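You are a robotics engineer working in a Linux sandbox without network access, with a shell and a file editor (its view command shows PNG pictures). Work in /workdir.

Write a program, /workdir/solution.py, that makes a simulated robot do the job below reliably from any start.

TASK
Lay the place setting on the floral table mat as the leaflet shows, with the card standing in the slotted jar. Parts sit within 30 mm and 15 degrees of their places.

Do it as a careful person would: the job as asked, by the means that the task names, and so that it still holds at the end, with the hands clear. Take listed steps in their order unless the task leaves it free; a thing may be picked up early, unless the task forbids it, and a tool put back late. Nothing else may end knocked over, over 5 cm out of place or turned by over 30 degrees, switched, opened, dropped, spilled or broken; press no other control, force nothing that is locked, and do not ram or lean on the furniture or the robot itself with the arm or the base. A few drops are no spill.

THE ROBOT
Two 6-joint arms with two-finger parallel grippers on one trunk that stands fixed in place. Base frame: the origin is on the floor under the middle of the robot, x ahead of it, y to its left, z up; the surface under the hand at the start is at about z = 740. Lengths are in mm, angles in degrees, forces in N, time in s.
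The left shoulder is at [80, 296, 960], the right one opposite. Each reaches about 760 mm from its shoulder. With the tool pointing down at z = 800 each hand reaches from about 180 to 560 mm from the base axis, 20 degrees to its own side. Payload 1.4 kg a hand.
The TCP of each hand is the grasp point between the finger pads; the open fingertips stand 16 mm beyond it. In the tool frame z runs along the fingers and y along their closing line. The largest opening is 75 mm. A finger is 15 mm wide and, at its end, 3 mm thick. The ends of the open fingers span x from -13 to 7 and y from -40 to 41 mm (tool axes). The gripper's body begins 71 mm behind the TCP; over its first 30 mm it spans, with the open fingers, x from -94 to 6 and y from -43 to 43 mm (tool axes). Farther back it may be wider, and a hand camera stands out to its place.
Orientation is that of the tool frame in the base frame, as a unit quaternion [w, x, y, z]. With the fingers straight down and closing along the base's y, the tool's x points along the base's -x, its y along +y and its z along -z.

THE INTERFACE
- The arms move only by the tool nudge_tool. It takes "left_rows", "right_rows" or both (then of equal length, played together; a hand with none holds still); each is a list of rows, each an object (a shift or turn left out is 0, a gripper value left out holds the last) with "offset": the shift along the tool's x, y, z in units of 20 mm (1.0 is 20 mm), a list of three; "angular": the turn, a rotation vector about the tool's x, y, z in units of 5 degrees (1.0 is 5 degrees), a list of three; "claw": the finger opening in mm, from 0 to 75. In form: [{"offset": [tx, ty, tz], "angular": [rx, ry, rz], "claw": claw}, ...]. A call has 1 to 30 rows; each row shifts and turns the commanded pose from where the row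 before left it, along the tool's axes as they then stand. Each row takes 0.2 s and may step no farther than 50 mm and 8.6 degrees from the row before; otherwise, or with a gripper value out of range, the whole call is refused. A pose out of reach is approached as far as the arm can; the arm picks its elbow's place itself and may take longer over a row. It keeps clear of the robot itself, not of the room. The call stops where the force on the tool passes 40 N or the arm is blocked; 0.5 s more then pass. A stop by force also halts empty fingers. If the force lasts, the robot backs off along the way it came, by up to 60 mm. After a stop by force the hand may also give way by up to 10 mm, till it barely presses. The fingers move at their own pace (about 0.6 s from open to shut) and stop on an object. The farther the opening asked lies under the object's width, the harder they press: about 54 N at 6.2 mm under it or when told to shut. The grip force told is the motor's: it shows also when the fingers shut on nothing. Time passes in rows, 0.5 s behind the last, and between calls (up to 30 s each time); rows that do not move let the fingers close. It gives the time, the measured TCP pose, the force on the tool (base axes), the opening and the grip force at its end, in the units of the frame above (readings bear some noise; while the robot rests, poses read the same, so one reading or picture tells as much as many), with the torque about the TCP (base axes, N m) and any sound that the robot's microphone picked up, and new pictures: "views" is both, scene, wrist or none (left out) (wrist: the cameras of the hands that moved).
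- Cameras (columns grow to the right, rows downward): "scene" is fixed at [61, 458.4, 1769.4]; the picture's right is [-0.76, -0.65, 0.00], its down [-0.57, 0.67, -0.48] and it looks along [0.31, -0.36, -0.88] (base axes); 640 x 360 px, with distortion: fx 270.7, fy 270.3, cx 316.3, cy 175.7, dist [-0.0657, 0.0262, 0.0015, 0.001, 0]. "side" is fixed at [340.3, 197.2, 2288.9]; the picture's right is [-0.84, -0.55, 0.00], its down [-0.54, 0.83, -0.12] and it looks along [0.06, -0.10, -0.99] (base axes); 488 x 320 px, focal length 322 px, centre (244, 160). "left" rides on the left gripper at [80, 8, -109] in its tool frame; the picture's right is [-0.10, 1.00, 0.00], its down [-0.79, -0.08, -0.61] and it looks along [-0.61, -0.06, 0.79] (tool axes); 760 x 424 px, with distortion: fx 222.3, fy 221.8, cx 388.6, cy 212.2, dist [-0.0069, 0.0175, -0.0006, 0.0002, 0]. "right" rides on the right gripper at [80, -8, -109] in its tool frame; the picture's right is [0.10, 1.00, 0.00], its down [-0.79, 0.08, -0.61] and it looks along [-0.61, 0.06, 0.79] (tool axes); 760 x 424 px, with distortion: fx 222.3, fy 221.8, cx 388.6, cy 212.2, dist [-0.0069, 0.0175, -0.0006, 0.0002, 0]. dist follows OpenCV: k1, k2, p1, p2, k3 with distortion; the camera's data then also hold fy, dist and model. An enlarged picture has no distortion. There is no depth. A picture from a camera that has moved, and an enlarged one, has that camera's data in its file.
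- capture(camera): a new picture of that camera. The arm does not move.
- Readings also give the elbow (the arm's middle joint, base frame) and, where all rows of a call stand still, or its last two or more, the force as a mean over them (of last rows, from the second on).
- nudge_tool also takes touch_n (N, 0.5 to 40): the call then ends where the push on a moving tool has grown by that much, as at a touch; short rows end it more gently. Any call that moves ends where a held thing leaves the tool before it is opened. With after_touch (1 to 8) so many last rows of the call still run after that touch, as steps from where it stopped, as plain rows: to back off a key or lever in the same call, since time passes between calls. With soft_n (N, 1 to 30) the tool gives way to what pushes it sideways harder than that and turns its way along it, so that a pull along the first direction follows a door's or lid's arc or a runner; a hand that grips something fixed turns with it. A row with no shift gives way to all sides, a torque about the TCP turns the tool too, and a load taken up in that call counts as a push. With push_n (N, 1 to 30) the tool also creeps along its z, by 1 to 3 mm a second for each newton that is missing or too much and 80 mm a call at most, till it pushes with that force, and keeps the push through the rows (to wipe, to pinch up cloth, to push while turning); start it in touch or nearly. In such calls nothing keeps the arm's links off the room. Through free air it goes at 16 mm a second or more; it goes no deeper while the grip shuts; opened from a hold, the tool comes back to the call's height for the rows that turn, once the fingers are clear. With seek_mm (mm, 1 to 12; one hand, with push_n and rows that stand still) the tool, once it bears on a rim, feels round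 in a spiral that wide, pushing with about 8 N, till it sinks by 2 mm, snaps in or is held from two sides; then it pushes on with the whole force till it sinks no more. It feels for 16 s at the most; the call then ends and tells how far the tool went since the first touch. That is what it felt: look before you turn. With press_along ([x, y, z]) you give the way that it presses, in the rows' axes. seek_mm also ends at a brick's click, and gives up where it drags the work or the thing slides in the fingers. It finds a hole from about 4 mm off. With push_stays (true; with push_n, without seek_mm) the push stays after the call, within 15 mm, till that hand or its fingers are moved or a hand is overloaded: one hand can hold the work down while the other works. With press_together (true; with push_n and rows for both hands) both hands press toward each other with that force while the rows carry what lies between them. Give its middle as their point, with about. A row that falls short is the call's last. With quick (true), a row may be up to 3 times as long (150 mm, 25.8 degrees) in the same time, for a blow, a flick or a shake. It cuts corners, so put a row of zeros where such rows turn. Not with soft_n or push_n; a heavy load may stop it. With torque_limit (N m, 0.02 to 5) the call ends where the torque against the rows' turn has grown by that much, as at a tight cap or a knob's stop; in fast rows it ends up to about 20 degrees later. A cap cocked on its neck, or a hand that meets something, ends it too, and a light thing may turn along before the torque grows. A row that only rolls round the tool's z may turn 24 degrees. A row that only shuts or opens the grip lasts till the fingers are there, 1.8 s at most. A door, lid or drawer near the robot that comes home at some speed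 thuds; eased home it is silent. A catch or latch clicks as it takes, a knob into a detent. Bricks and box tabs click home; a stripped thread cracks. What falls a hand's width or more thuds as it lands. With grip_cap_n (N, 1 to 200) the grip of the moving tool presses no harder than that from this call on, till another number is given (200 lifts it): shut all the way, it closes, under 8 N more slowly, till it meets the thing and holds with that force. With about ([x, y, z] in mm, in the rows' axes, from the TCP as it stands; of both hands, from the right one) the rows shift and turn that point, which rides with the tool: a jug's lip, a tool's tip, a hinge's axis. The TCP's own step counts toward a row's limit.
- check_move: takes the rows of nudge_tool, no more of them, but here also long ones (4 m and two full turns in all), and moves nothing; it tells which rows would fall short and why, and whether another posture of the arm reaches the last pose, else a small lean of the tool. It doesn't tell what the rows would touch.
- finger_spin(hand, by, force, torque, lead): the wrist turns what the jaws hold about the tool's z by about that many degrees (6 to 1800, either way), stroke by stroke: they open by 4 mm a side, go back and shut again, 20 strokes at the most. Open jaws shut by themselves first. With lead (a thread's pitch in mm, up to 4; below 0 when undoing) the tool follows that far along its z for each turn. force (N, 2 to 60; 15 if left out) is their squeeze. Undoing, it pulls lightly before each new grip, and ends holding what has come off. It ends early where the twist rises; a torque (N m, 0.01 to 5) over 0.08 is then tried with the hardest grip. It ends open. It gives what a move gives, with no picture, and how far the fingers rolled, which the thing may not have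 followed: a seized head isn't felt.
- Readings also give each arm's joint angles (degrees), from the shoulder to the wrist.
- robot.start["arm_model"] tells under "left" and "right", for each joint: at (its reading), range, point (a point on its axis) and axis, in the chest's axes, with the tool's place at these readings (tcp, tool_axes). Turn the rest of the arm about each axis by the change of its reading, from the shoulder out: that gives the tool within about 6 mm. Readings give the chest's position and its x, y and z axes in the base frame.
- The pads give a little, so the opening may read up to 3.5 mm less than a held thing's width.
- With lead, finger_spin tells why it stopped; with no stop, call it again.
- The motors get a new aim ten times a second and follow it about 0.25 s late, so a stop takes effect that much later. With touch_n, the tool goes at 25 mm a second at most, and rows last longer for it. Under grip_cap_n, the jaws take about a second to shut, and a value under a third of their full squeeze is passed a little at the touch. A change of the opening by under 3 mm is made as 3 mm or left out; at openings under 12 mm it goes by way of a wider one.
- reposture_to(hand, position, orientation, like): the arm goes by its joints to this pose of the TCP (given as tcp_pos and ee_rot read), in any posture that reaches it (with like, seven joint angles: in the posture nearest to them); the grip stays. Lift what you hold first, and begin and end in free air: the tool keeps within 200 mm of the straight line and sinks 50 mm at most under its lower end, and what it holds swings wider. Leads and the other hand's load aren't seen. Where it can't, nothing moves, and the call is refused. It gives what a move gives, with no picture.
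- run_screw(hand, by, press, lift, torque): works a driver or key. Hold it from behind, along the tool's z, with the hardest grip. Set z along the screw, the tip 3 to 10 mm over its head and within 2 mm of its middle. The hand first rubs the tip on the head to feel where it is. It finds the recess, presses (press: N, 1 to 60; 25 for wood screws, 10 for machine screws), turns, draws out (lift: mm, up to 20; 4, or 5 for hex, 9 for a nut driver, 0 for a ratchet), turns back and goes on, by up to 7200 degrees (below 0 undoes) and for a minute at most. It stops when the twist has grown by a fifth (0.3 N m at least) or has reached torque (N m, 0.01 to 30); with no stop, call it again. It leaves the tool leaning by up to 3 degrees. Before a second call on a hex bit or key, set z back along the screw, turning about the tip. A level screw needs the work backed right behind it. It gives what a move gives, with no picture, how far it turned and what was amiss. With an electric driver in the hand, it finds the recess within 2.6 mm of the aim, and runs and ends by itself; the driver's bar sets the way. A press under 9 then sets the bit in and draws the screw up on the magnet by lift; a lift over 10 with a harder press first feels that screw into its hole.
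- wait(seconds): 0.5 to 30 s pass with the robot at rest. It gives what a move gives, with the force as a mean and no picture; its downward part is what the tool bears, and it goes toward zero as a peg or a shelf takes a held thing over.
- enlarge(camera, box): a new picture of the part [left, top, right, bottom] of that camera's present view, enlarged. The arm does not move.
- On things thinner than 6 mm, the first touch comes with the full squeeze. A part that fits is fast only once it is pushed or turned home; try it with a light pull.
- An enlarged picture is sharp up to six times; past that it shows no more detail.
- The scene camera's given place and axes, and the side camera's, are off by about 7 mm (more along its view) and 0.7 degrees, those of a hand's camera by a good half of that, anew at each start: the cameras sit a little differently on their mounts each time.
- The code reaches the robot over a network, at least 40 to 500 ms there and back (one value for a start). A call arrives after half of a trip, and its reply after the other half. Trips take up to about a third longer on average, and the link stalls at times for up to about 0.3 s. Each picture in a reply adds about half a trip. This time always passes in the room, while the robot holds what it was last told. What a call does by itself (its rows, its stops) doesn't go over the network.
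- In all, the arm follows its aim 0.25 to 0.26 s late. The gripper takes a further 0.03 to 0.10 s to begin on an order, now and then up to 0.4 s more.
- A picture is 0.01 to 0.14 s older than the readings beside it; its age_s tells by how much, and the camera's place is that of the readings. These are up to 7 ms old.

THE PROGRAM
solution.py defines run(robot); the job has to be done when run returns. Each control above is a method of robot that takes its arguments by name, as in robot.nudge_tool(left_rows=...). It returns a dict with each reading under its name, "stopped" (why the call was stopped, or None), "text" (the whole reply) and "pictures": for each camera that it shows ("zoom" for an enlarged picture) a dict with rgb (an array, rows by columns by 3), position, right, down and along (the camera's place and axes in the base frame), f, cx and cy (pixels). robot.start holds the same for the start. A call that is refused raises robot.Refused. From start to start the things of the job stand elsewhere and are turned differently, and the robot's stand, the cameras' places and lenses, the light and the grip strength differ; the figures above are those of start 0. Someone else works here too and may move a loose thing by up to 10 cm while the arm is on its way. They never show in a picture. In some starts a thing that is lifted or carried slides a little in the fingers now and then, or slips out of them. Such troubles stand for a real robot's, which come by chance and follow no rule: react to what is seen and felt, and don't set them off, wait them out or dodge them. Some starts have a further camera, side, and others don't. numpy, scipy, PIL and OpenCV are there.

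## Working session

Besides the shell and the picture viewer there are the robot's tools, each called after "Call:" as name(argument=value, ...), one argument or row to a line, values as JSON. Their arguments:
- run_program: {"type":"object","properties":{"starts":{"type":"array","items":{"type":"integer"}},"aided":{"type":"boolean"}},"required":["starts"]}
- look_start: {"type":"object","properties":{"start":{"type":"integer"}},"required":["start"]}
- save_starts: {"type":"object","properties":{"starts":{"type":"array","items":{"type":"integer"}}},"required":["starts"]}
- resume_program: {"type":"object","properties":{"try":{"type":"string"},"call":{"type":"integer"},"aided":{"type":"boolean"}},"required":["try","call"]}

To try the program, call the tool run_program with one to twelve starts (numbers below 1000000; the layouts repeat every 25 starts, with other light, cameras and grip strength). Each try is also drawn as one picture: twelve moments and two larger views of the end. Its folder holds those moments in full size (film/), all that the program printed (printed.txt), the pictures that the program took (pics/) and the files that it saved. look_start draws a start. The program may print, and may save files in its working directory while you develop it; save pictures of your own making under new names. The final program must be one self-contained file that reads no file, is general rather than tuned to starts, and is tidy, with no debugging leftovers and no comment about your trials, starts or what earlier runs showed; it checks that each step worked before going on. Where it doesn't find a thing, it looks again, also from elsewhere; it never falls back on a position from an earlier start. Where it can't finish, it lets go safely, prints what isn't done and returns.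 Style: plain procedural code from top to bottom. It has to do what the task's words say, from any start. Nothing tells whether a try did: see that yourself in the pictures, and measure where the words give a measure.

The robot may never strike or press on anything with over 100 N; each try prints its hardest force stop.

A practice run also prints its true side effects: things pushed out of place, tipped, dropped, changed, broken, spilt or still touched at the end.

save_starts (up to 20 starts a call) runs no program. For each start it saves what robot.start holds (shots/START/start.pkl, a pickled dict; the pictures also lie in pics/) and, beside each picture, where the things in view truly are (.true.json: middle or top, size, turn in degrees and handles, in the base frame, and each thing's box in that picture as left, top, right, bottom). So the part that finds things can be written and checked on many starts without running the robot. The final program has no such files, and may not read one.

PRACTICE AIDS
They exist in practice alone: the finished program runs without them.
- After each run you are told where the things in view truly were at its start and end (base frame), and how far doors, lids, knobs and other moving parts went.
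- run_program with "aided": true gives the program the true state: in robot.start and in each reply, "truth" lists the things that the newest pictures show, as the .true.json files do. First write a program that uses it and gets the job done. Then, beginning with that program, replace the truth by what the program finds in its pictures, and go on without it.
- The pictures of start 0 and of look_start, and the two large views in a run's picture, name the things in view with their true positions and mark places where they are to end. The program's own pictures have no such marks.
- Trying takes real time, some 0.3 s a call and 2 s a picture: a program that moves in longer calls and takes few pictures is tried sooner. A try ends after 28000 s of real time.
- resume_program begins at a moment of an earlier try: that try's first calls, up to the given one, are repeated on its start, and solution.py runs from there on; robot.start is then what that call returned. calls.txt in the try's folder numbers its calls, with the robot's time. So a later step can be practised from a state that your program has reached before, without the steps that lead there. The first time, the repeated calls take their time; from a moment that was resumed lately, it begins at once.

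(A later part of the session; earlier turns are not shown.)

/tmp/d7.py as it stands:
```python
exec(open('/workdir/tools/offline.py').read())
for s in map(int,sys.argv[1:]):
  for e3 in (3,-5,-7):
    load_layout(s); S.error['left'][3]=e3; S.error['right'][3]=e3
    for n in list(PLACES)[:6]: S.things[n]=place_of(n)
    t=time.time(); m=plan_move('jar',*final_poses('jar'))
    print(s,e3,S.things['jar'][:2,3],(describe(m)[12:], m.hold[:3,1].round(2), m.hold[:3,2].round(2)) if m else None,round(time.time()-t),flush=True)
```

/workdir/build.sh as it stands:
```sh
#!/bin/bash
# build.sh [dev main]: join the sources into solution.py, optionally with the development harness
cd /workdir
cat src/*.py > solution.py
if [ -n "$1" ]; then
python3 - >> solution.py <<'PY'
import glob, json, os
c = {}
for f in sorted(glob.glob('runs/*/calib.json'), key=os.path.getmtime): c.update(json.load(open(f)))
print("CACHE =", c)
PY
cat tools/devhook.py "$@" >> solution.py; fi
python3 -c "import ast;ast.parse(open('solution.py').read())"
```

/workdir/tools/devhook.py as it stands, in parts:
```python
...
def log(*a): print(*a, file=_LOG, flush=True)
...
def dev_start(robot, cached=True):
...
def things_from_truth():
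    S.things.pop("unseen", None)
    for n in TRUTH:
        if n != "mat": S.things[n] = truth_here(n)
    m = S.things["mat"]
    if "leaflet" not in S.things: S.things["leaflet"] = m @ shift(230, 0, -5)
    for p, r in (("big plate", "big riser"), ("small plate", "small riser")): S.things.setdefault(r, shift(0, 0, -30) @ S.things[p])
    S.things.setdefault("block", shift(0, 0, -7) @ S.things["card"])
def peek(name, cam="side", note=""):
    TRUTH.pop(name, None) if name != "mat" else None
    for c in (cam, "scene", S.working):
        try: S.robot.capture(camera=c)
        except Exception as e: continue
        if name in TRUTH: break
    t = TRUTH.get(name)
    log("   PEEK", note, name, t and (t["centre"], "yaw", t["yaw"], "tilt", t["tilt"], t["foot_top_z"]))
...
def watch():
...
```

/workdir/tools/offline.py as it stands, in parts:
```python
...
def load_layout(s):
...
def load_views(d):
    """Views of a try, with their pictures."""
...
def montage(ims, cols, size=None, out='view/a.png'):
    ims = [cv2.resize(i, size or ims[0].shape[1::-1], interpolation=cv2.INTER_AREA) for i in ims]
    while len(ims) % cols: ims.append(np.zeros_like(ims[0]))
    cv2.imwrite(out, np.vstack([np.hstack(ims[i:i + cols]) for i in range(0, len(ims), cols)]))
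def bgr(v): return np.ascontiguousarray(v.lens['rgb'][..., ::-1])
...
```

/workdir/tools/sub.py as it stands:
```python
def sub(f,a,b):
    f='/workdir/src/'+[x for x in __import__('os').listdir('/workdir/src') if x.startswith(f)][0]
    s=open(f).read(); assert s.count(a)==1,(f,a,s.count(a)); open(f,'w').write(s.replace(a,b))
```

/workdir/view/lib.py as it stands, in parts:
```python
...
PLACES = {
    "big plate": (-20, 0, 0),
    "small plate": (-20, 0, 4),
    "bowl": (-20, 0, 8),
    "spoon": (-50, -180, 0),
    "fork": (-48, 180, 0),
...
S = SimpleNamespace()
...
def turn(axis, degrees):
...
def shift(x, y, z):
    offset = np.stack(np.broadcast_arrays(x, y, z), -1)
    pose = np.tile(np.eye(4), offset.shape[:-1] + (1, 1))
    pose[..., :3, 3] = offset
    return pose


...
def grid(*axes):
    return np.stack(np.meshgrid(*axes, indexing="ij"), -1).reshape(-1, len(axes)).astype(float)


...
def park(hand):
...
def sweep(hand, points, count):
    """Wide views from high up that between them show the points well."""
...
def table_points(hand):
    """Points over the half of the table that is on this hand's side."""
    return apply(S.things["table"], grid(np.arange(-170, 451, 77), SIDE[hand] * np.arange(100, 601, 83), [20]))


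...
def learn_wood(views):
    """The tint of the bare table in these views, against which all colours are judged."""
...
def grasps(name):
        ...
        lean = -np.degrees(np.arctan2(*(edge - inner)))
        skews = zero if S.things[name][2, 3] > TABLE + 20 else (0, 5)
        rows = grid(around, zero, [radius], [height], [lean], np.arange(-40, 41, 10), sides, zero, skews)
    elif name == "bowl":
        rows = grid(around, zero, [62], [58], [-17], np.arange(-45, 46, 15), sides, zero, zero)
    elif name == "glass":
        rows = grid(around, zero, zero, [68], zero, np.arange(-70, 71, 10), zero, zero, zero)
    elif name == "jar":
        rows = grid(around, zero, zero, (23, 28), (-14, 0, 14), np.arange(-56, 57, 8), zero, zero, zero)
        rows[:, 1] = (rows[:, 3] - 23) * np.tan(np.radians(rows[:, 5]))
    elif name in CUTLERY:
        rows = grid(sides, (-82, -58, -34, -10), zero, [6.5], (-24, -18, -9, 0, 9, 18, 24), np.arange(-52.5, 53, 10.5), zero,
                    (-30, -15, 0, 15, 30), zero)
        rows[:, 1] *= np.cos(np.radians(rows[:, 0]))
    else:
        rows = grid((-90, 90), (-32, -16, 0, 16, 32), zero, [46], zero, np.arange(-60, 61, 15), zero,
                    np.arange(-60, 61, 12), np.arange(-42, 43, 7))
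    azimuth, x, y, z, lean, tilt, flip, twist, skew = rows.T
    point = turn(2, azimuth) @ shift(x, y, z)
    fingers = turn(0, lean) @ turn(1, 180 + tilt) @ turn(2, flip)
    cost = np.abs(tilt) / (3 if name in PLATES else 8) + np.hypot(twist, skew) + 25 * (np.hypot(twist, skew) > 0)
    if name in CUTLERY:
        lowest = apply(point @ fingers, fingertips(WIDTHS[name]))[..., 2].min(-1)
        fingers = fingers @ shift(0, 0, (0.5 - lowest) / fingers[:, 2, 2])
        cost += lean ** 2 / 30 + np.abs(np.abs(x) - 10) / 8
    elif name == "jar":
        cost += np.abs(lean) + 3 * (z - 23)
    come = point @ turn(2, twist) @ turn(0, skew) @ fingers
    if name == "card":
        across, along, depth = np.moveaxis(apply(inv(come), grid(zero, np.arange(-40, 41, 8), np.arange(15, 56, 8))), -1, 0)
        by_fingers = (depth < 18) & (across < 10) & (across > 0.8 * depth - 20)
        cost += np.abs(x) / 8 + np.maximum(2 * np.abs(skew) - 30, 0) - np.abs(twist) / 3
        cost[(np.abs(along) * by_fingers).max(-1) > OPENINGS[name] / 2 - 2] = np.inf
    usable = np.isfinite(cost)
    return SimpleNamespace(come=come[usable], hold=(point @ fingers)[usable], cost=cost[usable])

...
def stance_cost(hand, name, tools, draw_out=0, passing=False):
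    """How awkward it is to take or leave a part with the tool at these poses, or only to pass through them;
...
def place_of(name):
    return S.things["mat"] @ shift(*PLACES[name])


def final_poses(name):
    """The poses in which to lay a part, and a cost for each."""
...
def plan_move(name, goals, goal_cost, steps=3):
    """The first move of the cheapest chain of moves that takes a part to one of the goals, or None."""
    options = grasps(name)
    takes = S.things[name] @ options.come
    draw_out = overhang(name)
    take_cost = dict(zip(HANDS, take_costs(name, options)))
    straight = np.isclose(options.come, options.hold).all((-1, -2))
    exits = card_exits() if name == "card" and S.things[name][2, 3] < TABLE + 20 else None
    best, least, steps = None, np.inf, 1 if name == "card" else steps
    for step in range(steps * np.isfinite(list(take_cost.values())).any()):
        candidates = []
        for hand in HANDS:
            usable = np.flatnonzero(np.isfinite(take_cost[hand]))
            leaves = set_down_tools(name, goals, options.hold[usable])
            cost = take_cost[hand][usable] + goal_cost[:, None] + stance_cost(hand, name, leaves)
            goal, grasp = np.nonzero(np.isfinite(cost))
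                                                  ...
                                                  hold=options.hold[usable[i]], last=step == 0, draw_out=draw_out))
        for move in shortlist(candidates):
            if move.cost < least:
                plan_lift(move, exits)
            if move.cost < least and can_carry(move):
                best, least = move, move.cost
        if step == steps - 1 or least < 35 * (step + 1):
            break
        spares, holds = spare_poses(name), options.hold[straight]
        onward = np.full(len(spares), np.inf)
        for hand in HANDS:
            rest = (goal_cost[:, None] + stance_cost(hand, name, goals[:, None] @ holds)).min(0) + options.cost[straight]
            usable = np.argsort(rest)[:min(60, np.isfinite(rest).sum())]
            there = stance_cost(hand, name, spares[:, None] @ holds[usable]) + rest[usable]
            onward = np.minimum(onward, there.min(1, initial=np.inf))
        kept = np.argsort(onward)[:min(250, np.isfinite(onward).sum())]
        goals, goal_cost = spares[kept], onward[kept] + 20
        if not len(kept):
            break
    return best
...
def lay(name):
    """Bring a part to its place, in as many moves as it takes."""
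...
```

```bash
cd /workdir; python3 - <<'EOF'
exec(open('tools/sub.py').read())
sub('60','''        rows = grid(around, zero, zero, (23, 28), (-14, 0, 14), np.arange(-56, 57, 8), zero, zero, zero)
        rows[:, 1] = (rows[:, 3] - 23) * np.tan(np.radians(rows[:, 5]))
''','''        tilts = np.r_[0, np.outer((-1, 1), (15, 30, 40, 48, 56, 61)).ravel()]
        rows = grid(around, zero, zero, (23, 28), np.arange(-26, 27, 13), tilts, zero, zero, zero)
''')
EOF
python3 /tmp/d7.py 18 4 10 16
```

```text
18 3 [741. 327.] ('l c  32 last q[ 2 76 45  6  2 19]->[-31  39 123 -34  -2  15] mis0 lean0 at[ 0.  0. 23.]', array([-0.6, -0.8,  0.2]), array([-0.7,  0.4, -0.7])) 1
18 -5 [741. 327.] ('l c  87 via [496.  50. 120.] q[  0  82  42   3 -18 -42]->[-17  52 101 -17  42   0] mis0 lean0 at[ 0.  0. 23.]', array([ 0.2, -0.9, -0.4]), array([-0.9,  0.1, -0.5])) 555
18 -7 [741. 327.] None 0
4 3 [675. 191.] ('l c  24 last q[-10  73  44  29  -8 -37]->[-22  50  86  23  28  30] mis0 lean0 at[ 0.  0. 23.]', array([-0.8, -0.5, -0.2]), array([-0.1,  0.5, -0.8])) 1
4 -5 [675. 191.] ('l c  27 last q[-14  74  48  19 -22 -21]->[-19  47 100   3  36  39] mis0 lean0 at[ 0.  0. 23.]', array([-0.9, -0.3,  0. ]), array([-0.2,  0.7, -0.7])) 1
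4 -7 [675. 191.] ('l c  29 last q[-15  72  57   6 -25 -19]->[-17  48 103  -6  42  37] mis0 lean0 at[ 0.  0. 23.]', array([-0.9, -0.3,  0. ]), array([-0.3,  0.8, -0.6])) 1
10 3 [682. 323.] ('l c   9 last q[ 6 68 55 18 19 24]->[-23  35 120 -13 -20 -26] mis0 lean0 at[ 0.  0. 23.]', array([-0.2,  1. ,  0. ]), array([ 0.6,  0.1, -0.8])) 2
10 -5 [682. 323.] ('l c  33 last q[ 4 76 42 28 15 37]->[-24  41 109   0 -25 -12] mis0 lean0 at[ 0.  0. 23.]', array([0. , 1. , 0.2]), array([ 0.6,  0.2, -0.8])) 1
Still running in the background as job /tmp/bash_jobs.1000/a1e50f227be4 (pid 11737).
```

```bash
cd /workdir; kill -- -$(cat /tmp/bash_jobs.1000/a1e50f227be4/pid); python3 - <<'EOF'
exec(open('tools/sub.py').read())
sub('60','''    straight = np.isclose(options.come, options.hold).all((-1, -2))
''','''    plain = np.argsort(options.cost)[:650]
''')
sub('60','options.hold[straight]','options.hold[plain]')
sub('60','options.cost[straight]','options.cost[plain]')
EOF
cat > /tmp/d8.py <<'EOF'
exec(open('/workdir/tools/offline.py').read())
load_layout(18); 
for n in list(PLACES)[:6]: S.things[n]=place_of(n)
for e3 in (-3,-5,-7):
    S.error['left'][3]=e3
    rows=grid(np.arange(0,360,10),(23,26,28,30),(0,5),np.arange(-39,40,13),np.arange(-64,65,4))
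    az,z,dep,lean,tilt=rows.T
    H=turn(2,az)@shift(0,0,z)@turn(0,lean)@turn(1,180+tilt)@shift(0,0,-dep)
    c=stance_cost('left','jar',S.things['jar']@H); ok=np.isfinite(c); rows,H,c=rows[ok],H[ok],c[ok]
    G,gc=final_poses('jar'); l=(stance_cost('left','jar',G[:,None]@H)+gc[:,None]).min(0)
    print(e3,len(rows))
    for z in (23,26,28,30):
      for d in (0,5):
        k=np.flatnonzero((rows[:,1]==z)&(rows[:,2]==d))
        if len(k):
            i=k[np.argmin((c+np.minimum(l,99))[k]+abs(rows[k,3])/2)]
            print('  ',len(k),rows[i],c[i].round(),l[i].round())
EOF
python3 /tmp/d8.py
```

```text
-3 540
   3 [110.  23.   0.  26. -56.] 19.0 18.0
   19 [130.  23.   5.  26. -48.] 10.0 5.0
   20 [ 90.  26.   0.  39. -56.] 2.0 3.0
   104 [ 90.  26.   5.  39. -56.] 0.0 0.0
   81 [ 90.  28.   0.  39. -48.] 1.0 0.0
   110 [130.  28.   5.  26. -48.] 4.0 0.0
   86 [210.  30.   0. -39. -40.] 0.0 0.0
   117 [130.  30.   5.  26. -48.] 4.0 0.0
-5 180
   1 [190.  23.   0. -26. -56.] 28.0 inf
   4 [130.  23.   5.  26. -52.] 29.0 10.0
   5 [100.  26.   0.  39. -56.] 18.0 9.0
   36 [210.  26.   5. -39. -40.] 9.0 1.0
   24 [100.  28.   0.  39. -52.] 2.0 12.0
   39 [210.  28.   5. -39. -40.] 9.0 0.0
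   28 [100.  30.   0.  39. -52.] 2.0 12.0
   43 [210.  30.   5. -39. -40.] 9.0 0.0
-7 26
   2 [110.  26.   0.  39. -56.] 26.0 22.0
   5 [110.  26.   5.  39. -56.] 23.0 22.0
   2 [110.  28.   0.  39. -56.] 22.0 21.0
   6 [110.  28.   5.  39. -56.] 22.0 22.0
   4 [110.  30.   0.  39. -56.] 21.0 20.0
   7 [120.  30.   5.  39. -52.] 16.0 21.0bash: kill: (-11737) - No such process
```

```bash
cd /workdir; grep -h -B3 'take @.* jar' runs/0[23]*/log.txt | grep -a 'plan_move.*jar\|take @.* jar' | cut -c1-170 | tail -40; grep -h -A8 '"slotted jar"' shots/18/pics/*scene.true.json | head -30
```

```text
take @61 jar True width 44.6 (0s)
take @226 jar True width 45.1 (0s)
take @231 jar True width 44.8 (0s)
take @355 jar True width 44.6 (0s)
take @202 jar True width 45.4 (0s)
take @306 jar True width 45.6 (0s)
take @331 jar True width 44.5 (0s)
take @189 jar True width 45.3 (0s)
take @243 jar True width 44.6 (0s)
take @251 jar True width 44.5 (0s)
take @246 jar True width 45.1 (0s)
take @283 jar True width 44.9 (0s)
take @237 jar True width 45.0 (0s)
take @263 jar True width 45.0 (0s)
take @278 jar True width 45.6 (0s)
take @250 jar True width 44.9 (0s)
take @243 jar True width 44.8 (0s)
take @256 jar True width 44.4 (0s)
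take @249 jar True width 44.8 (0s)
take @246 jar True width 45.0 (0s)
take @296 jar True width 43.8 (0s)
take @233 jar True width 45.0 (0s)
take @266 jar True width 44.7 (0s)
take @251 jar True width 43.5 (0s)
take @276 jar True width 45.1 (0s)
take @454 jar False width 70.1 (0s)
take @488 jar False width 70.0 (0s)
take @505 jar False width 70.1 (0s)
take @573 jar False width 70.0 (0s)
take @592 jar False width 70.1 (0s)
take @685 jar False width 70.1 (0s)
take @703 jar False width 70.1 (0s)
take @775 jar False width 70.1 (0s)
take @995 jar False width 70.0 (0s)
take @1166 jar False width 70.3 (0s)
take @1245 jar False width 70.3 (0s)
take @1328 jar False width 70.0 (0s)
take @1602 jar False width 69.9 (0s)
take @1718 jar False width 69.9 (0s)
take @252 jar True width 44.6 (0s)
{"time_s": 0.0, "things": [{"name": "blue-rimmed plate", "centre": [325.0, 352.0, 780.0], "size": [270.0, 263.0, 20.0], "yaw": -103.0, "tilt": 0, "foot_top_z": [770.0, 790.0], "box": [297, 88, 341, 124]}, {"name": "small lattice plate", "centre": [271.0, -479.0, 780.0], "size": [210.0, 205.0, 20.0], "yaw": -122.0, "tilt": 0, "foot_top_z": [770.0, 790.0], "box": [235, 225, 292, 275]}, {"name": "blue floral bowl", "centre": [535.0, -430.0, 774.0], "size": [132.0, 132.0, 67.0], "yaw": -169.0, "tilt": 0, "foot_top_z": [740.0, 807.0], "box": [319, 230, 355, 263]}, {"name": "bamboo fork", "centre": [534.0, 382.0, 764.0], "size": [26.0, 195.0, 13.0], "yaw": 177.0, "tilt": 0, "foot_top_z": [758.0, 771.0], "box": [352, 96, 361, 123]}, {"name": "bamboo spoon", "centre": [588.0, 380.0, 764.0], "size": [40.0, 193.0, 13.0], "yaw": 177.0, "tilt": 0, "foot_top_z": [758.0, 771.0], "box": [362, 97, 371, 123]}, {"name": "green glass", "centre": [474.0, -619.0, 790.0], "size": [62.0, 62.0, 100.0], "yaw": 150.0, "tilt":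 0, "foot_top_z": [740.0, 840.0], "box": [303, 276, 321, 304]}, {"name": "slotted jar", "centre": [741.0, 327.0, 761.0], "size": [47.0, 46.0, 43.0], "yaw": 118.0, "tilt": 0, "foot_top_z": [740.0, 783.0], "box": [399, 116, 404, 127]}, {"name": "green-edged card", "centre": [571.0, 217.0, 774.0], "size": [80.0, 1.0, 55.0], "yaw": -94.0, "tilt": 0, "foot_top_z": [747.0, 802.0]}, {"name": "floral table mat", "centre": [366.0, -100.0, 742.0], "size": [460.0, 350.0, 5.0], "yaw": -90.0, "tilt": 0, "foot_top_z": [740.0, 745.0], "box": [254, 141, 352, 231]}, {"name": "card block", "centre": [571.0, 217.0, 750.0], "size": [100.0, 40.0, 20.0], "yaw": -94.0, "tilt": 0, "foot_top_z": [740.0, 760.0], "box": [355, 126, 367, 145]}, {"name": "cutlery rest", "centre": [561.0, 378.0, 749.0], "size": [170.0, 100.0, 18.0], "yaw": -93.0, "tilt": 0, "foot_top_z": [740.0, 758.0], "box": [349, 100, 375, 127]}, {"name": "place setting leaflet", "centre": [675.0, -91.0, 873.0], "size": [420.0, 193.0, 265.0], "yaw": -86.0, "tilt": 0, "foot_top_z": [740.0, 1005.0], "box": [355, 110, 405, 233]}]}
```

```bash
cd /workdir; cat > /tmp/v9.py <<'EOF'
exec(open('/workdir/tools/offline.py').read())
vs,D=load_views('runs/033_start114')
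c=[v for v in vs if v.tag in ('glance jar','slot','jar','card')][-12:]
montage([bgr(v) for v in c],4,(380,212))
EOF
python3 /tmp/v9.py
```

```text
(no output)
```

View /workdir/view/a.png

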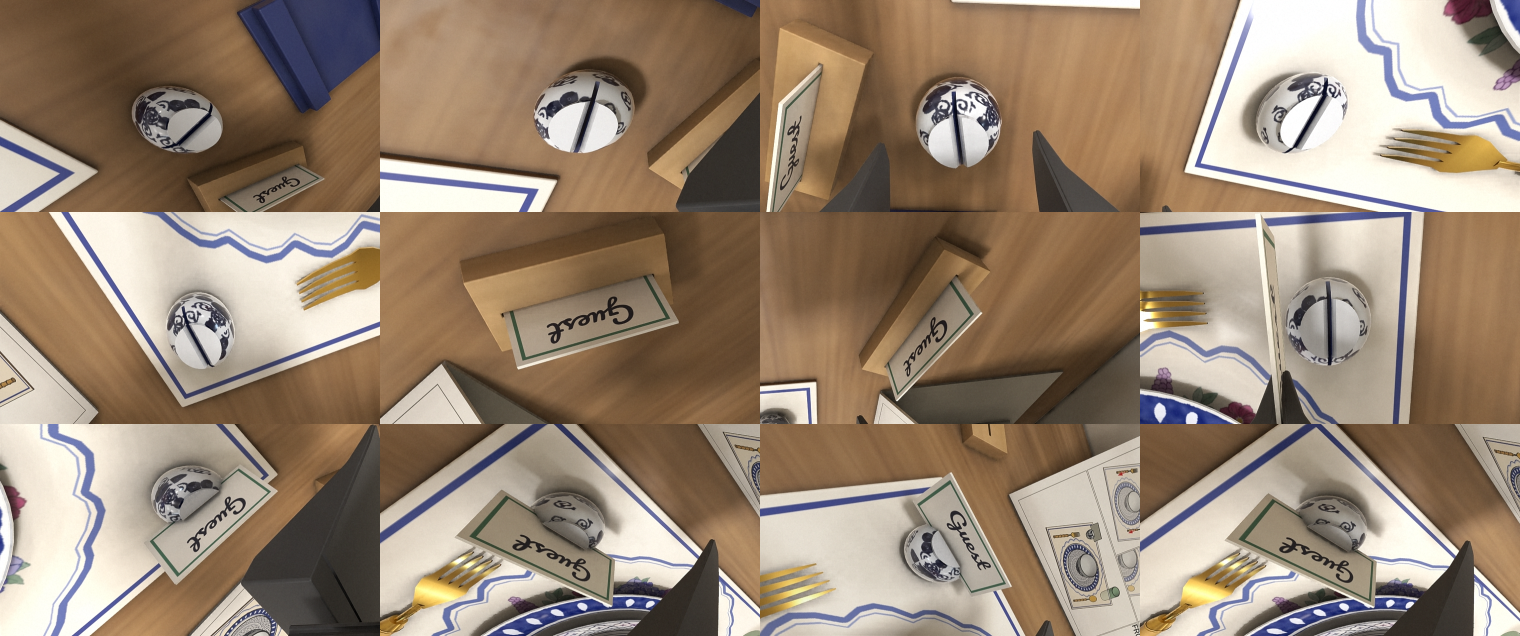

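```bash
cd /workdir; python3 - <<'EOF'
exec(open('tools/sub.py').read())
sub('60','''        tilts = np.r_[0, np.outer((-1, 1), (15, 30, 40, 48, 56, 61)).ravel()]
        rows = grid(around, zero, zero, (23, 28), np.arange(-26, 27, 13), tilts, zero, zero, zero)
''','''        rows = grid(around, zero, zero, (23, 27), np.arange(-39, 40, 13), np.arange(-56, 57, 8), zero, zero, zero)
''')
sub('60','''        cost += np.abs(lean) + 3 * (z - 23)
''','''        cost += np.abs(lean) * 0.7 + 2 * (z - 23)
''')
EOF
cat tools/main_card.py; timeout 400 python3 /tmp/d7.py 18 4 10
```

```text
@guarded
def run(robot):
    global set_fingers, push_block, carry
    dev_start(robot); things_from_truth(); watch()
    S.wood["left"] = S.wood["right"] = learn_wood(sweep("left", table_points("left"), 2))
    _push, _carry = push_block, carry
    def push_block(m):
        peek("block", note="before push"); log("believed", to_vector(inv(S.gauge) @ S.things["block"]))
        _push(m); peek("block", note="after push")
    def carry(m):
        if m.name == "card": peek("block", note="gripped"); log("exit", to_vector(inv(S.gauge) @ getattr(m, "block", S.gauge)), "hold", m.hold[:3, 3])
        r = _carry(m)
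        if m.name == "card": peek("block", note="carried")
        return r
    peek("block", note="start")
    for name in ("jar", "card"):
        try: lay(name)
        except Unfinished as e: log(e)
    park("left"); peek("card"); peek("block")
18 3 [741. 327.] ('l c  28 last q[ 2 76 45  6  2 19]->[-31  39 123 -34  -2  15] mis0 lean0 at[ 0.  0. 23.]', array([-0.6, -0.8,  0.2]), array([-0.7,  0.4, -0.7])) 2
18 -5 [741. 327.] ('l c  63 last q[ 5 80 44  5 23 62]->[-23  44 125 -39  24  63] mis0 lean0 at[ 0.  0. 27.]', array([-0.8, -0.1,  0.6]), array([-0.5,  0.7, -0.5])) 28
18 -7 [741. 327.] ('l c  84 via [496. 100. 120.] q[  0  84  42   0 -23 -56]->[ -9  53 105 -21  47 -13] mis0 lean0 at[ 0.  0. 27.]', array([ 0.3, -0.7, -0.6]), array([-0.9,  0.1, -0.4])) 140
4 3 [675. 191.] ('l c  18 last q[-10  70  49  24  -9 -37]->[-22  49  89  20  29  29] mis0 lean0 at[ 0.  0. 23.]', array([-0.8, -0.5, -0.2]), array([-0.1,  0.6, -0.8])) 3
4 -5 [675. 191.] ('l c  27 last q[-14  74  48  19 -22 -21]->[-19  47 100   3  36  39] mis0 lean0 at[ 0.  0. 23.]', array([-0.9, -0.3,  0. ]), array([-0.2,  0.7, -0.7])) 1
4 -7 [675. 191.] ('l c  29 last q[-15  72  57   6 -25 -19]->[-17  48 103  -6  42  37] mis0 lean0 at[ 0.  0. 23.]', array([-0.9, -0.3,  0. ]), array([-0.3,  0.8, -0.6])) 2
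10 3 [682. 323.] ('l c   9 last q[ 6 68 55 18 19 24]->[-23  35 120 -13 -20 -26] mis0 lean0 at[ 0.  0. 23.]', array([-0.2,  1. ,  0. ]), array([ 0.6,  0.1, -0.8])) 3
10 -5 [682. 323.] ('l c  29 last q[ 4 76 42 28 15 37]->[-24  41 109   0 -25 -12] mis0 lean0 at[ 0.  0. 23.]', array([0. , 1. , 0.2]), array([ 0.6,  0.2, -0.8])) 1
10 -7 [682. 323.] ('l c  38 last q[ 3 71 54 17 14 51]->[-26  43 108  -1 -30   3] mis0 lean0 at[ 0.  0. 27.]', array([0.2, 0.9, 0.4]), array([ 0.7,  0.2, -0.7])) 13
```

```bash
cd /workdir; cat > tools/main_jar.py <<'EOF'
@guarded
def run(robot):
    global carry, let_go
    dev_start(robot, False); things_from_truth(); watch()
    S.wood["left"] = S.wood["right"] = learn_wood(sweep("left", table_points("left"), 2))
    _carry, _let_go = carry, let_go
    def carry(m):
        peek("jar", note="gripped"); log("hold", m.hold[:3, 3], m.hold[:3, 1], m.hold[:3, 2])
        r = _carry(m); peek("jar", note="carried")
        return r
    try: lay("jar")
    except Unfinished as e: log(e)
    park("left"); peek("jar")
EOF
./build.sh tools/main_jar.py
```

```text
(no output)
```

Call:
run_program(
  starts=[118,43,18,10],
  aided=true,
)

```text
start 118: the program ran to its end; ended at 239 s after 69 calls; force stops 0; side effects: none; picture: runs/034_start118/film.png
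truly, at the start (base frame, mm): blue-rimmed plate middle [325.0, 352.0, 780.0], turned -103.0 degrees; small lattice plate middle [271.0, -479.0, 780.0], turned -122.0 degrees; blue floral bowl middle [535.0, -430.0, 774.0], turned -169.0 degrees; bamboo fork middle [534.0, 382.0, 764.0], turned 177.0 degrees; bamboo spoon middle [588.0, 380.0, 764.0], turned 177.0 degrees; green glass middle [474.0, -619.0, 790.0], turned 150.0 degrees; slotted jar middle [741.0, 327.0, 761.0], turned 118.0 degrees; green-edged card middle [571.0, 217.0, 774.0], turned -94.0 degrees; floral table mat middle [366.0, -100.0, 742.0], turned -90.0 degrees; card block middle [571.0, 217.0, 750.0], turned -94.0 degrees; cutlery rest middle [561.0, 378.0, 749.0], turned -93.0 degrees; place setting leaflet middle [675.0, -91.0, 873.0], turned -86.0 degrees
truly, at the end (base frame, mm): blue-rimmed plate middle [325.0, 352.0, 780.0], turned -103.0 degrees; small lattice plate middle [271.0, -479.0, 780.0], turned -122.0 degrees; blue floral bowl middle [535.0, -430.0, 774.0], turned -169.0 degrees; bamboo fork middle [534.0, 382.0, 764.0], turned 177.0 degrees; bamboo spoon middle [588.0, 380.0, 764.0], turned 177.0 degrees; green glass middle [474.0, -619.0, 790.0], turned 150.0 degrees; slotted jar middle [489.0, 70.0, 766.0], turned 92.0 degrees; green-edged card middle [571.0, 217.0, 774.0], turned -94.0 degrees; cutlery rest middle [561.0, 378.0, 749.0], turned -93.0 degrees; floral table mat middle [366.0, -100.0, 742.0], turned -90.0 degrees; card block middle [571.0, 217.0, 750.0], turned -94.0 degrees

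start 43: the program ran to its end; ended at 217 s after 69 calls; force stops 0; side effects: none; picture: runs/034_start43/film.png
truly, at the start (base frame, mm): blue-rimmed plate middle [325.0, 352.0, 780.0], turned -103.0 degrees; small lattice plate middle [271.0, -479.0, 780.0], turned -122.0 degrees; blue floral bowl middle [535.0, -430.0, 774.0], turned -169.0 degrees; bamboo fork middle [534.0, 382.0, 764.0], turned 177.0 degrees; bamboo spoon middle [588.0, 380.0, 764.0], turned 177.0 degrees; green glass middle [474.0, -619.0, 790.0], turned 150.0 degrees; slotted jar middle [741.0, 327.0, 761.0], turned 118.0 degrees; green-edged card middle [571.0, 217.0, 774.0], turned -94.0 degrees; floral table mat middle [366.0, -100.0, 742.0], turned -90.0 degrees; card block middle [571.0, 217.0, 750.0], turned -94.0 degrees; cutlery rest middle [561.0, 378.0, 749.0], turned -93.0 degrees; place setting leaflet middle [675.0, -91.0, 873.0], turned -86.0 degrees
truly, at the end (base frame, mm): blue-rimmed plate middle [325.0, 352.0, 780.0], turned -103.0 degrees; small lattice plate middle [271.0, -479.0, 780.0], turned -122.0 degrees; blue floral bowl middle [535.0, -430.0, 774.0], turned -169.0 degrees; bamboo fork middle [534.0, 382.0, 764.0], turned 177.0 degrees; bamboo spoon middle [588.0, 380.0, 764.0], turned 177.0 degrees; green glass middle [474.0, -619.0, 790.0], turned 150.0 degrees; slotted jar middle [485.0, 70.0, 766.0], turned 90.0 degrees; green-edged card middle [571.0, 217.0, 774.0], turned -94.0 degrees; cutlery rest middle [561.0, 378.0, 749.0], turned -93.0 degrees; floral table mat middle [366.0, -100.0, 742.0], turned -90.0 degrees; card block middle [571.0, 217.0, 750.0], turned -94.0 degrees

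start 18: the program ran to its end; ended at 294 s after 90 calls; force stops 0; side effects: none; picture: runs/034_start18/film.png
truly, at the start (base frame, mm): blue-rimmed plate middle [325.0, 352.0, 780.0], turned -103.0 degrees; small lattice plate middle [271.0, -479.0, 780.0], turned -122.0 degrees; blue floral bowl middle [535.0, -430.0, 774.0], turned -169.0 degrees; bamboo fork middle [534.0, 382.0, 764.0], turned 177.0 degrees; bamboo spoon middle [588.0, 380.0, 764.0], turned 177.0 degrees; green glass middle [474.0, -619.0, 790.0], turned 150.0 degrees; slotted jar middle [741.0, 327.0, 761.0], turned 118.0 degrees; green-edged card middle [571.0, 217.0, 774.0], turned -94.0 degrees; floral table mat middle [366.0, -100.0, 742.0], turned -90.0 degrees; card block middle [571.0, 217.0, 750.0], turned -94.0 degrees; cutlery rest middle [561.0, 378.0, 749.0], turned -93.0 degrees; place setting leaflet middle [675.0, -91.0, 873.0], turned -86.0 degrees
truly, at the end (base frame, mm): blue-rimmed plate middle [325.0, 352.0, 780.0], turned -103.0 degrees; small lattice plate middle [271.0, -479.0, 780.0], turned -122.0 degrees; blue floral bowl middle [535.0, -430.0, 774.0], turned -169.0 degrees; bamboo fork middle [534.0, 382.0, 764.0], turned 177.0 degrees; bamboo spoon middle [588.0, 380.0, 764.0], turned 177.0 degrees; green glass middle [474.0, -619.0, 790.0], turned 150.0 degrees; slotted jar middle [492.0, 66.0, 766.0], turned 91.0 degrees; green-edged card middle [571.0, 217.0, 774.0], turned -94.0 degrees; cutlery rest middle [561.0, 378.0, 749.0], turned -93.0 degrees; floral table mat middle [366.0, -100.0, 742.0], turned -90.0 degrees; card block middle [571.0, 217.0, 750.0], turned -94.0 degrees

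start 10: the program ran to its end; ended at 395 s after 128 calls; force stops 0; side effects: none; picture: runs/034_start10/film.png
truly, at the start (base frame, mm): blue-rimmed plate middle [298.0, 426.0, 780.0], turned -103.0 degrees; small lattice plate middle [302.0, -419.0, 780.0], turned -114.0 degrees; blue floral bowl middle [537.0, -352.0, 774.0], turned -95.0 degrees; bamboo fork middle [456.0, 215.0, 751.0], turned -100.0 degrees; bamboo spoon middle [601.0, 576.0, 760.0], turned -57.0 degrees; green glass middle [552.0, -497.0, 790.0], turned 9.0 degrees; slotted jar middle [682.0, 323.0, 761.0], turned -124.0 degrees; green-edged card middle [554.0, 316.0, 774.0], turned -123.0 degrees; plate riser middle [302.0, -419.0, 755.0], turned -114.0 degrees; plate riser middle [298.0, 426.0, 755.0], turned -103.0 degrees; card block middle [554.0, 316.0, 750.0], turned -123.0 degrees; floral table mat middle [366.0, 0.0, 742.0], turned -90.0 degrees
truly, at the end (base frame, mm): blue-rimmed plate middle [298.0, 426.0, 780.0], turned -103.0 degrees; small lattice plate middle [302.0, -419.0, 780.0], turned -114.0 degrees; blue floral bowl middle [537.0, -352.0, 774.0], turned -95.0 degrees; bamboo fork middle [343.0, 200.0, 751.0], turned -90.0 degrees; bamboo spoon middle [601.0, 576.0, 760.0], turned -57.0 degrees; green glass middle [552.0, -497.0, 790.0], turned 9.0 degrees; slotted jar middle [494.0, 171.0, 766.0], turned -91.0 degrees; green-edged card middle [554.0, 316.0, 774.0], turned -123.0 degrees; card block middle [554.0, 316.0, 750.0], turned -123.0 degrees; cutlery rest middle [578.0, 477.0, 749.0], turned -101.0 degrees
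```

```bash
cd /workdir; for s in 118 43 18 10; do echo == $s; grep -v '^#' runs/034_start$s/log.txt | grep -v 'calibration\|gauge\|^right' | cut -c1-190; done
```

```text
== 118
left [ 0.   0.4  0.2  2.8  2.2 -1.7  1.3 -0.3 -0.1  0.  -1.2  0.   1.4  0.9 -0.1 -0.1 -0.1 -0.   0.   0.   0.2  0.6]
search @49 jar v2 0.82 seen1.0 [741 318 740  28] err[-1  0  0] yaw1 next[] (1s)
plan_move @49 jar         l c  24 last q[ -5  79  41   9 -38 -42]->[-40  42 118 -27 -42 -48] mis0 lean0 at[ 0.  0. 23.] out0 (1s)
glance @51 jar none (0s)
take @55 jar True width 45.4 (0s)
   PEEK gripped jar ([745.0, 325.0, 762.0], 'yaw', 118.0, 'tilt', 1, [740.0, 783.0])
hold [ 0.  0. 23.] [-0.3  0.9 -0.2] [ 0.8  0.2 -0.5]
   PEEK carried jar ([488.0, 72.0, 789.0], 'yaw', 92.0, 'tilt', 2, [766.0, 811.0])
search @66 jar v2 0.63 seen1.0 [486  64 745   2] err[-2  0  0] yaw0 next[0.34] (4s)
glance @67 mat none (0s)
lay @67 jar DONE off [1. 0. 0. 2.] (12s)
   PEEK  jar ([489.0, 70.0, 766.0], 'yaw', 92.0, 'tilt', 0, [745.0, 788.0])
== 43
left [ 0.1  0.4  0.   2.8  2.2 -1.1  1.   0.6 -0.8  0.1 -1.2  0.   0.2 -1.7  1.3 -0.  -0.   0.   0.   0.   0.3  0.5]
search @50 jar v2 0.82 seen1.0 [741 321 740  27] err[1 4 0] yaw-0 next[] (1s)
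plan_move @50 jar         l c  23 last q[ -4  78  43   7 -37 -42]->[-40  42 118 -27 -43 -50] mis0 lean0 at[ 0.  0. 23.] out0 (1s)
glance @51 jar none (0s)
take @55 jar True width 45.6 (0s)
   PEEK gripped jar ([742.0, 329.0, 762.0], 'yaw', 117.0, 'tilt', 0, [740.0, 783.0])
hold [ 0.  0. 23.] [-0.3  0.9 -0.2] [ 0.8  0.2 -0.5]
   PEEK carried jar ([485.0, 70.0, 792.0], 'yaw', 90.0, 'tilt', 0, [770.0, 813.0])
search @66 jar v2 0.59 seen1.0 [483  65 745  -1] err[0 3 0] yaw-1 next[] (1s)
glance @67 mat none (0s)
lay @67 jar DONE off [-1.  3.  0. -1.] (8s)
   PEEK  jar ([485.0, 70.0, 766.0], 'yaw', 90.0, 'tilt', 0, [745.0, 788.0])
== 18
left [-0.   0.6  0.2  2.7  2.2 -1.4  1.3  0.3  0.3 -0.1 -1.3 -0.   2.1 -0.7 -0.7 -0.1  0.  -0.   0.   0.   0.2  0.5]
search @50 jar v2 0.66 seen1.0 [743 319 740  25] err[1 1 0] yaw-2 next[] (1s)
plan_move @50 jar         l c  26 last q[ -4  78  43   6 -36 -39]->[-40  42 118 -27 -43 -49] mis0 lean0 at[ 0.  0. 23.] out0 (1s)
glance @52 jar none (0s)
take @56 jar True width 45.1 (0s)
   PEEK gripped jar ([744.0, 326.0, 762.0], 'yaw', 118.0, 'tilt', 0, [740.0, 783.0])
hold [ 0.  0. 23.] [-0.3  0.9 -0.2] [ 0.8  0.2 -0.5]
carry @59 FAILED (0s)
   PEEK carried jar ([744.0, 341.0, 761.0], 'yaw', 124.0, 'tilt', 0, [740.0, 783.0])
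search @66 jar v2 0.81 seen1.0 [746 334 740  32] err[1 2 0] yaw-2 next[] (2s)
search @70 jar v2 0.82 seen1.0 [746 332 740  32] err[ 1 -1  0] yaw-2 next[] (3s)
plan_move @70 jar         l c  29 last q[ -2  74  55  -6 -34 -50]->[-38  42 126 -43 -36 -53] mis0 lean0 at[ 0.  0. 23.] out0 (2s)
glance @72 jar none (0s)
take @76 jar True width 46.2 (0s)
   PEEK gripped jar ([753.0, 337.0, 762.0], 'yaw', 123.0, 'tilt', 0, [740.0, 783.0])
hold [ 0.  0. 23.] [-0.3  0.8 -0.4] [ 0.9  0.1 -0.5]
   PEEK carried jar ([488.0, 70.0, 784.0], 'yaw', 91.0, 'tilt', 1, [762.0, 806.0])
search @87 jar v2 0.52 seen1.0 [491  61 745   1] err[0 2 0] yaw1 next[] (2s)
glance @88 mat none (0s)
lay @88 jar DONE off [ 6. -2.  0.  2.] (22s)
   PEEK  jar ([492.0, 66.0, 766.0], 'yaw', 91.0, 'tilt', 0, [745.0, 788.0])
== 10
left [ 0.1  0.2  0.1  0.9  1.5  3.8  0.1 -1.9 -1.  -0.  -0.9  0.  -1.8  1.5 -1.3  0.2 -0.2  0.   0.   0.   0.2  0.7]
search @48 jar v2 0.85 seen1.0 [683 319 740 -33] err[-1  0  0] yaw1 next[] (2s)
search @52 fork v2 0.69 seen1.0 [457 212 745 -10] err[1 0 0] yaw0 next[0.35, 0.31] (8s)
plan_move @52 fork        l c   3 last q[-12  50  85  45  -1  -6]->[-16  40 104  36  -1 -19] mis0 lean0 at[-10.   0.  16.] out0 (10s)
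glance @55 fork 0.76 seen1.0 moved[ 1. -0.] [459 212 745  -9] err[2 0 0] yaw1 (0s)
take @59 fork True width 11.5 (0s)
   PEEK gripped jar ([682.0, 323.0, 761.0], 'yaw', -124.0, 'tilt', 0, [740.0, 783.0])
hold [-10.    0.   16.5] [0. 1. 0.] [ 0.  0. -1.]
   PEEK carried jar ([682.0, 323.0, 761.0], 'yaw', -124.0, 'tilt', 0, [740.0, 783.0])
search @70 fork v2 0.58 seen1.0 [394 197 745   0] err[1 1 0] yaw1 next[0.39, 0.28] (11s)
set_aside @70 fork True (26s)
search @74 jar v2 0.85 seen1.0 [683 320 740 -34] err[-1  0  0] yaw1 next[] (1s)
search @78 fork v2 0.61 seen1.0 [393 197 745   0] err[-1  1  0] yaw0 next[0.43, 0.3] (7s)
plan_move @78 fork        l c   2 last q[-16  39 105  35  -1 -20]->[-18  32 118  29  -1 -21] mis0 lean0 at[-10.   0.  16.] out0 (11s)
glance @82 fork 0.70 seen1.0 moved[2. 0.] [395 198 745   0] err[1 1 0] yaw0 (0s)
take @86 fork True width 11.5 (0s)
   PEEK gripped jar ([682.0, 323.0, 761.0], 'yaw', -124.0, 'tilt', 0, [740.0, 783.0])
hold [-10.    0.   16.5] [0. 1. 0.] [ 0.  0. -1.]
   PEEK carried jar ([682.0, 323.0, 761.0], 'yaw', -124.0, 'tilt', 0, [740.0, 783.0])
search @96 fork v2 0.62 seen1.0 [343 198 745   1] err[-1  0  0] yaw1 next[0.45, 0.3] (8s)
set_aside @96 fork True (25s)
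search @100 jar v2 0.81 seen1.0 [683 318 740 -33] err[ 0 -1  0] yaw1 next[] (1s)
plan_move @100 jar         l c  11 last q[ 5 70 50 22 16 18]->[-22  35 118 -10 -21 -30] mis0 lean0 at[ 0.  0. 23.] out0 (2s)
glance @102 jar 0.30 seen0.6 moved[-9.  5.] [674 323 740 -29] err[-9  4  0] yaw5 (1s)
come_to @102 FAILED (1s)
search @106 jar v2 0.84 seen1.0 [683 319 740 -34] err[-1  0  0] yaw1 next[] (3s)
plan_move @106 jar         l c  10 last q[ 5 70 50 22 17 19]->[-22  35 118 -10 -21 -30] mis0 lean0 at[ 0.  0. 23.] out0 (3s)
glance @110 jar 0.32 seen0.6 moved[-8.  3.] [675 322 740 -28] err[-8  3  0] yaw6 (0s)
take @113 jar True width 44.8 (0s)
   PEEK gripped jar ([682.0, 324.0, 762.0], 'yaw', -124.0, 'tilt', 0, [740.0, 783.0])
hold [ 0.  0. 23.] [-0.2  1.   0. ] [ 0.6  0.1 -0.8]
   PEEK carried jar ([490.0, 172.0, 788.0], 'yaw', -91.0, 'tilt', 0, [766.0, 810.0])
search @125 jar v2 0.65 seen1.0 [493 168 745  -1] err[-2  0  0] yaw1 next[] (2s)
glance @126 mat none (0s)
lay @126 jar DONE off [ 6.  1.  0. -0.] (98s)
   PEEK  jar ([494.0, 171.0, 766.0], 'yaw', -91.0, 'tilt', 0, [745.0, 788.0])
```

```bash
cd /workdir; grep -a '^#5[0-9] \|^#6[0-2] \|^#7[0-9] ' runs/034_start18/log.txt | cut -c1-260; grep -a '^#5[0-9] ' runs/034_start43/log.txt | cut -c1-260
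```

```text
#50 enlarge {'camera': 'left', 'box': [0, 0, 409, 228]}
#51 t204 l n29 [710.5 296.5 784.3] miss [-2.4  0.1 -3.1] q [ -7.  66.  64.  -1. -37. -41.] F [-0.4, -0.7, 0.5] op 69.9 0.2   
#52 t205 l n2 [712.  296.6 786.5] miss [-0.9  0.2 -0.9] q [ -7.  66.  62.   1. -38. -42.] F [-5.9, 0.8, 0.5] op 69.9 0.1   
#53 t208 l n12 [743.5 318.4 765.9] miss [ 0.4 -0.7  3. ] q [ -4.  78.  43.   6. -36. -40.] F [-7.8, -0.2, 1.9] op 69.9 0.1   
#54 t210 l n2 [744.  318.3 766.1] miss [ 0.9 -0.7  3.3] q [ -4.  78.  44.   5. -36. -39.] F [-5.9, -0.6, 3.7] op 69.9 0.1   
#55 t211 l n2 [744.1 318.2 766. ] miss [ 1.  -0.9  3.1] q [ -4.  78.  43.   6. -36. -39.] F [-3.2, -0.8, 1.9] op 69.9 0.2   
#56 t213 l n1 [744.9 319.9 764.7] miss [1.8 0.9 1.8] q [ -4.  79.  42.   6. -35. -39.] F [-1.1, 0.2, 2.0] op 45.1 54.7 {'grip_cap_n': 200}  
#57 capture {'camera': 'side'}
#58 t217 l n30 [727.8 300.1 854.1] miss [242.6 236.8  61.3] q [ -6.  62.  55.   9. -36. -39.] F [3.7, -0.5, -0.2] op 0.0 41.8  stopped in row 15 (left hand): the held thing left the tool; the commanded pose is now the measured one 
#59 reposture_to {'hand': 'left', 'position': [727.9251880934067, 306.1600824405874, 872.4561285513771], 'like': [5.9, 62.0, 0.0, 55.3, 8.8, 125.7, 39.4], 'orientation': [0.5129031668718936, -0.3795915679312459, 0.7655853947065675, 0.08197308326682674]}
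#60 capture {'camera': 'side'}
#61 t220 l n1 [730.9 300.8 858.9] miss [3.  0.7 4.4] q [ -6.  62.  55.   8. -36. -39.] F [-0.4, -0.1, -0.8] op 70.5 0.1   
#62 t222 l n7 [695.9 278.1 877.3] miss [-0.4 -0.4 -1. ] q [ -9.  52.  68.   7. -38. -42.] F [5.8, -0.7, -0.7] op 70.5 0.1   
#70 enlarge {'camera': 'left', 'box': [479, 142, 760, 299]}
#71 t252 l n15 [711.7 309.2 781.9] miss [-2.7  0.  -3.6] q [ -5.  64.  72. -11. -36. -52.] F [-0.6, -0.8, 0.1] op 70.5 0.0   
#72 t254 l n2 [714.9 309.8 785.2] miss [ 0.5  0.6 -0.3] q [ -5.  64.  71. -11. -36. -52.] F [-0.5, 0.4, 0.3] op 70.5 0.0   
#73 t257 l n12 [749.8 328.1 773.4] miss [ 3.8 -3.8 10.5] q [ -3.  74.  54.  -5. -35. -50.] F [-2.8, 0.0, 1.9] op 70.2 0.0   
#74 t258 l n2 [752.1 329.5 773.2] miss [ 6.1 -2.3 10.3] q [ -3.  74.  55.  -8. -35. -50.] F [-0.9, -1.4, 5.6] op 70.2 0.1   
#75 t260 l n2 [752.1 330.6 773. ] miss [ 6.1 -1.2 10.1] q [ -2.  74.  54.  -7. -35. -51.] F [-2.0, -3.3, 3.8] op 70.2 0.1   
#76 t261 l n1 [750.3 332.6 769.7] miss [4.3 0.8 6.8] q [ -2.  74.  54.  -6. -34. -51.] F [0.2, -0.9, 3.8] op 46.2 54.9 {'grip_cap_n': 200}  
#77 capture {'camera': 'side'}
#78 t269 l n30 [496.4  76.3 853. ] miss [11.2 13.  60.2] q [-35.  26. 124. -25. -36. -53.] F [0.5, 0.4, -0.9] op 46.2 54.3   
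#79 t271 l n7 [485.1  64.8 792.6] miss [-0.1  1.6 -0.2] q [-38.  37. 127. -39. -37. -53.] F [-0.5, -1.2, 1.4] op 46.2 54.8   
#50 enlarge {'camera': 'left', 'box': [337, 38, 666, 221]}
#51 t183 l n15 [711.2 297.8 786.2] miss [-0.4  0.  -1.2] q [ -7.  66.  62.   2. -39. -44.] F [-0.3, -0.3, 0.4] op 69.9 0.1   
#52 t186 l n12 [742.7 317.3 766.5] miss [ 1.6 -4.1  3.6] q [ -5.  79.  42.   8. -37. -42.] F [-5.3, -0.4, 1.6] op 69.9 0.1   
#53 t187 l n2 [743.5 317.5 767. ] miss [ 2.5 -3.9  4.2] q [ -5.  79.  42.   8. -37. -42.] F [-0.7, -1.3, 2.4] op 69.9 0.1   
#54 t188 l n2 [743.5 317.8 767.1] miss [ 2.4 -3.5  4.2] q [ -5.  78.  43.   6. -37. -41.] F [-0.7, -1.6, 2.9] op 69.9 0.0   
#55 t189 l n1 [742.2 323.7 764.3] miss [1.2 2.4 1.5] q [ -4.  78.  43.   6. -37. -41.] F [-2.8, 0.1, 1.9] op 45.6 54.9 {'grip_cap_n': 200}  
#56 capture {'camera': 'side'}
#57 t196 l n30 [492.7  76.1 850.3] miss [ 9.  13.6 57.5] q [-38.  28. 116. -11. -42. -48.] F [0.8, -2.1, -0.5] op 45.6 54.8   
#58 t198 l n7 [483.2  62.3 793. ] miss [-0.5 -0.1  0.2] q [-40.  37. 118. -22. -43. -50.] F [-0.5, -0.8, 0.5] op 45.6 54.9   
#59 capture {'camera': 'side'}
```

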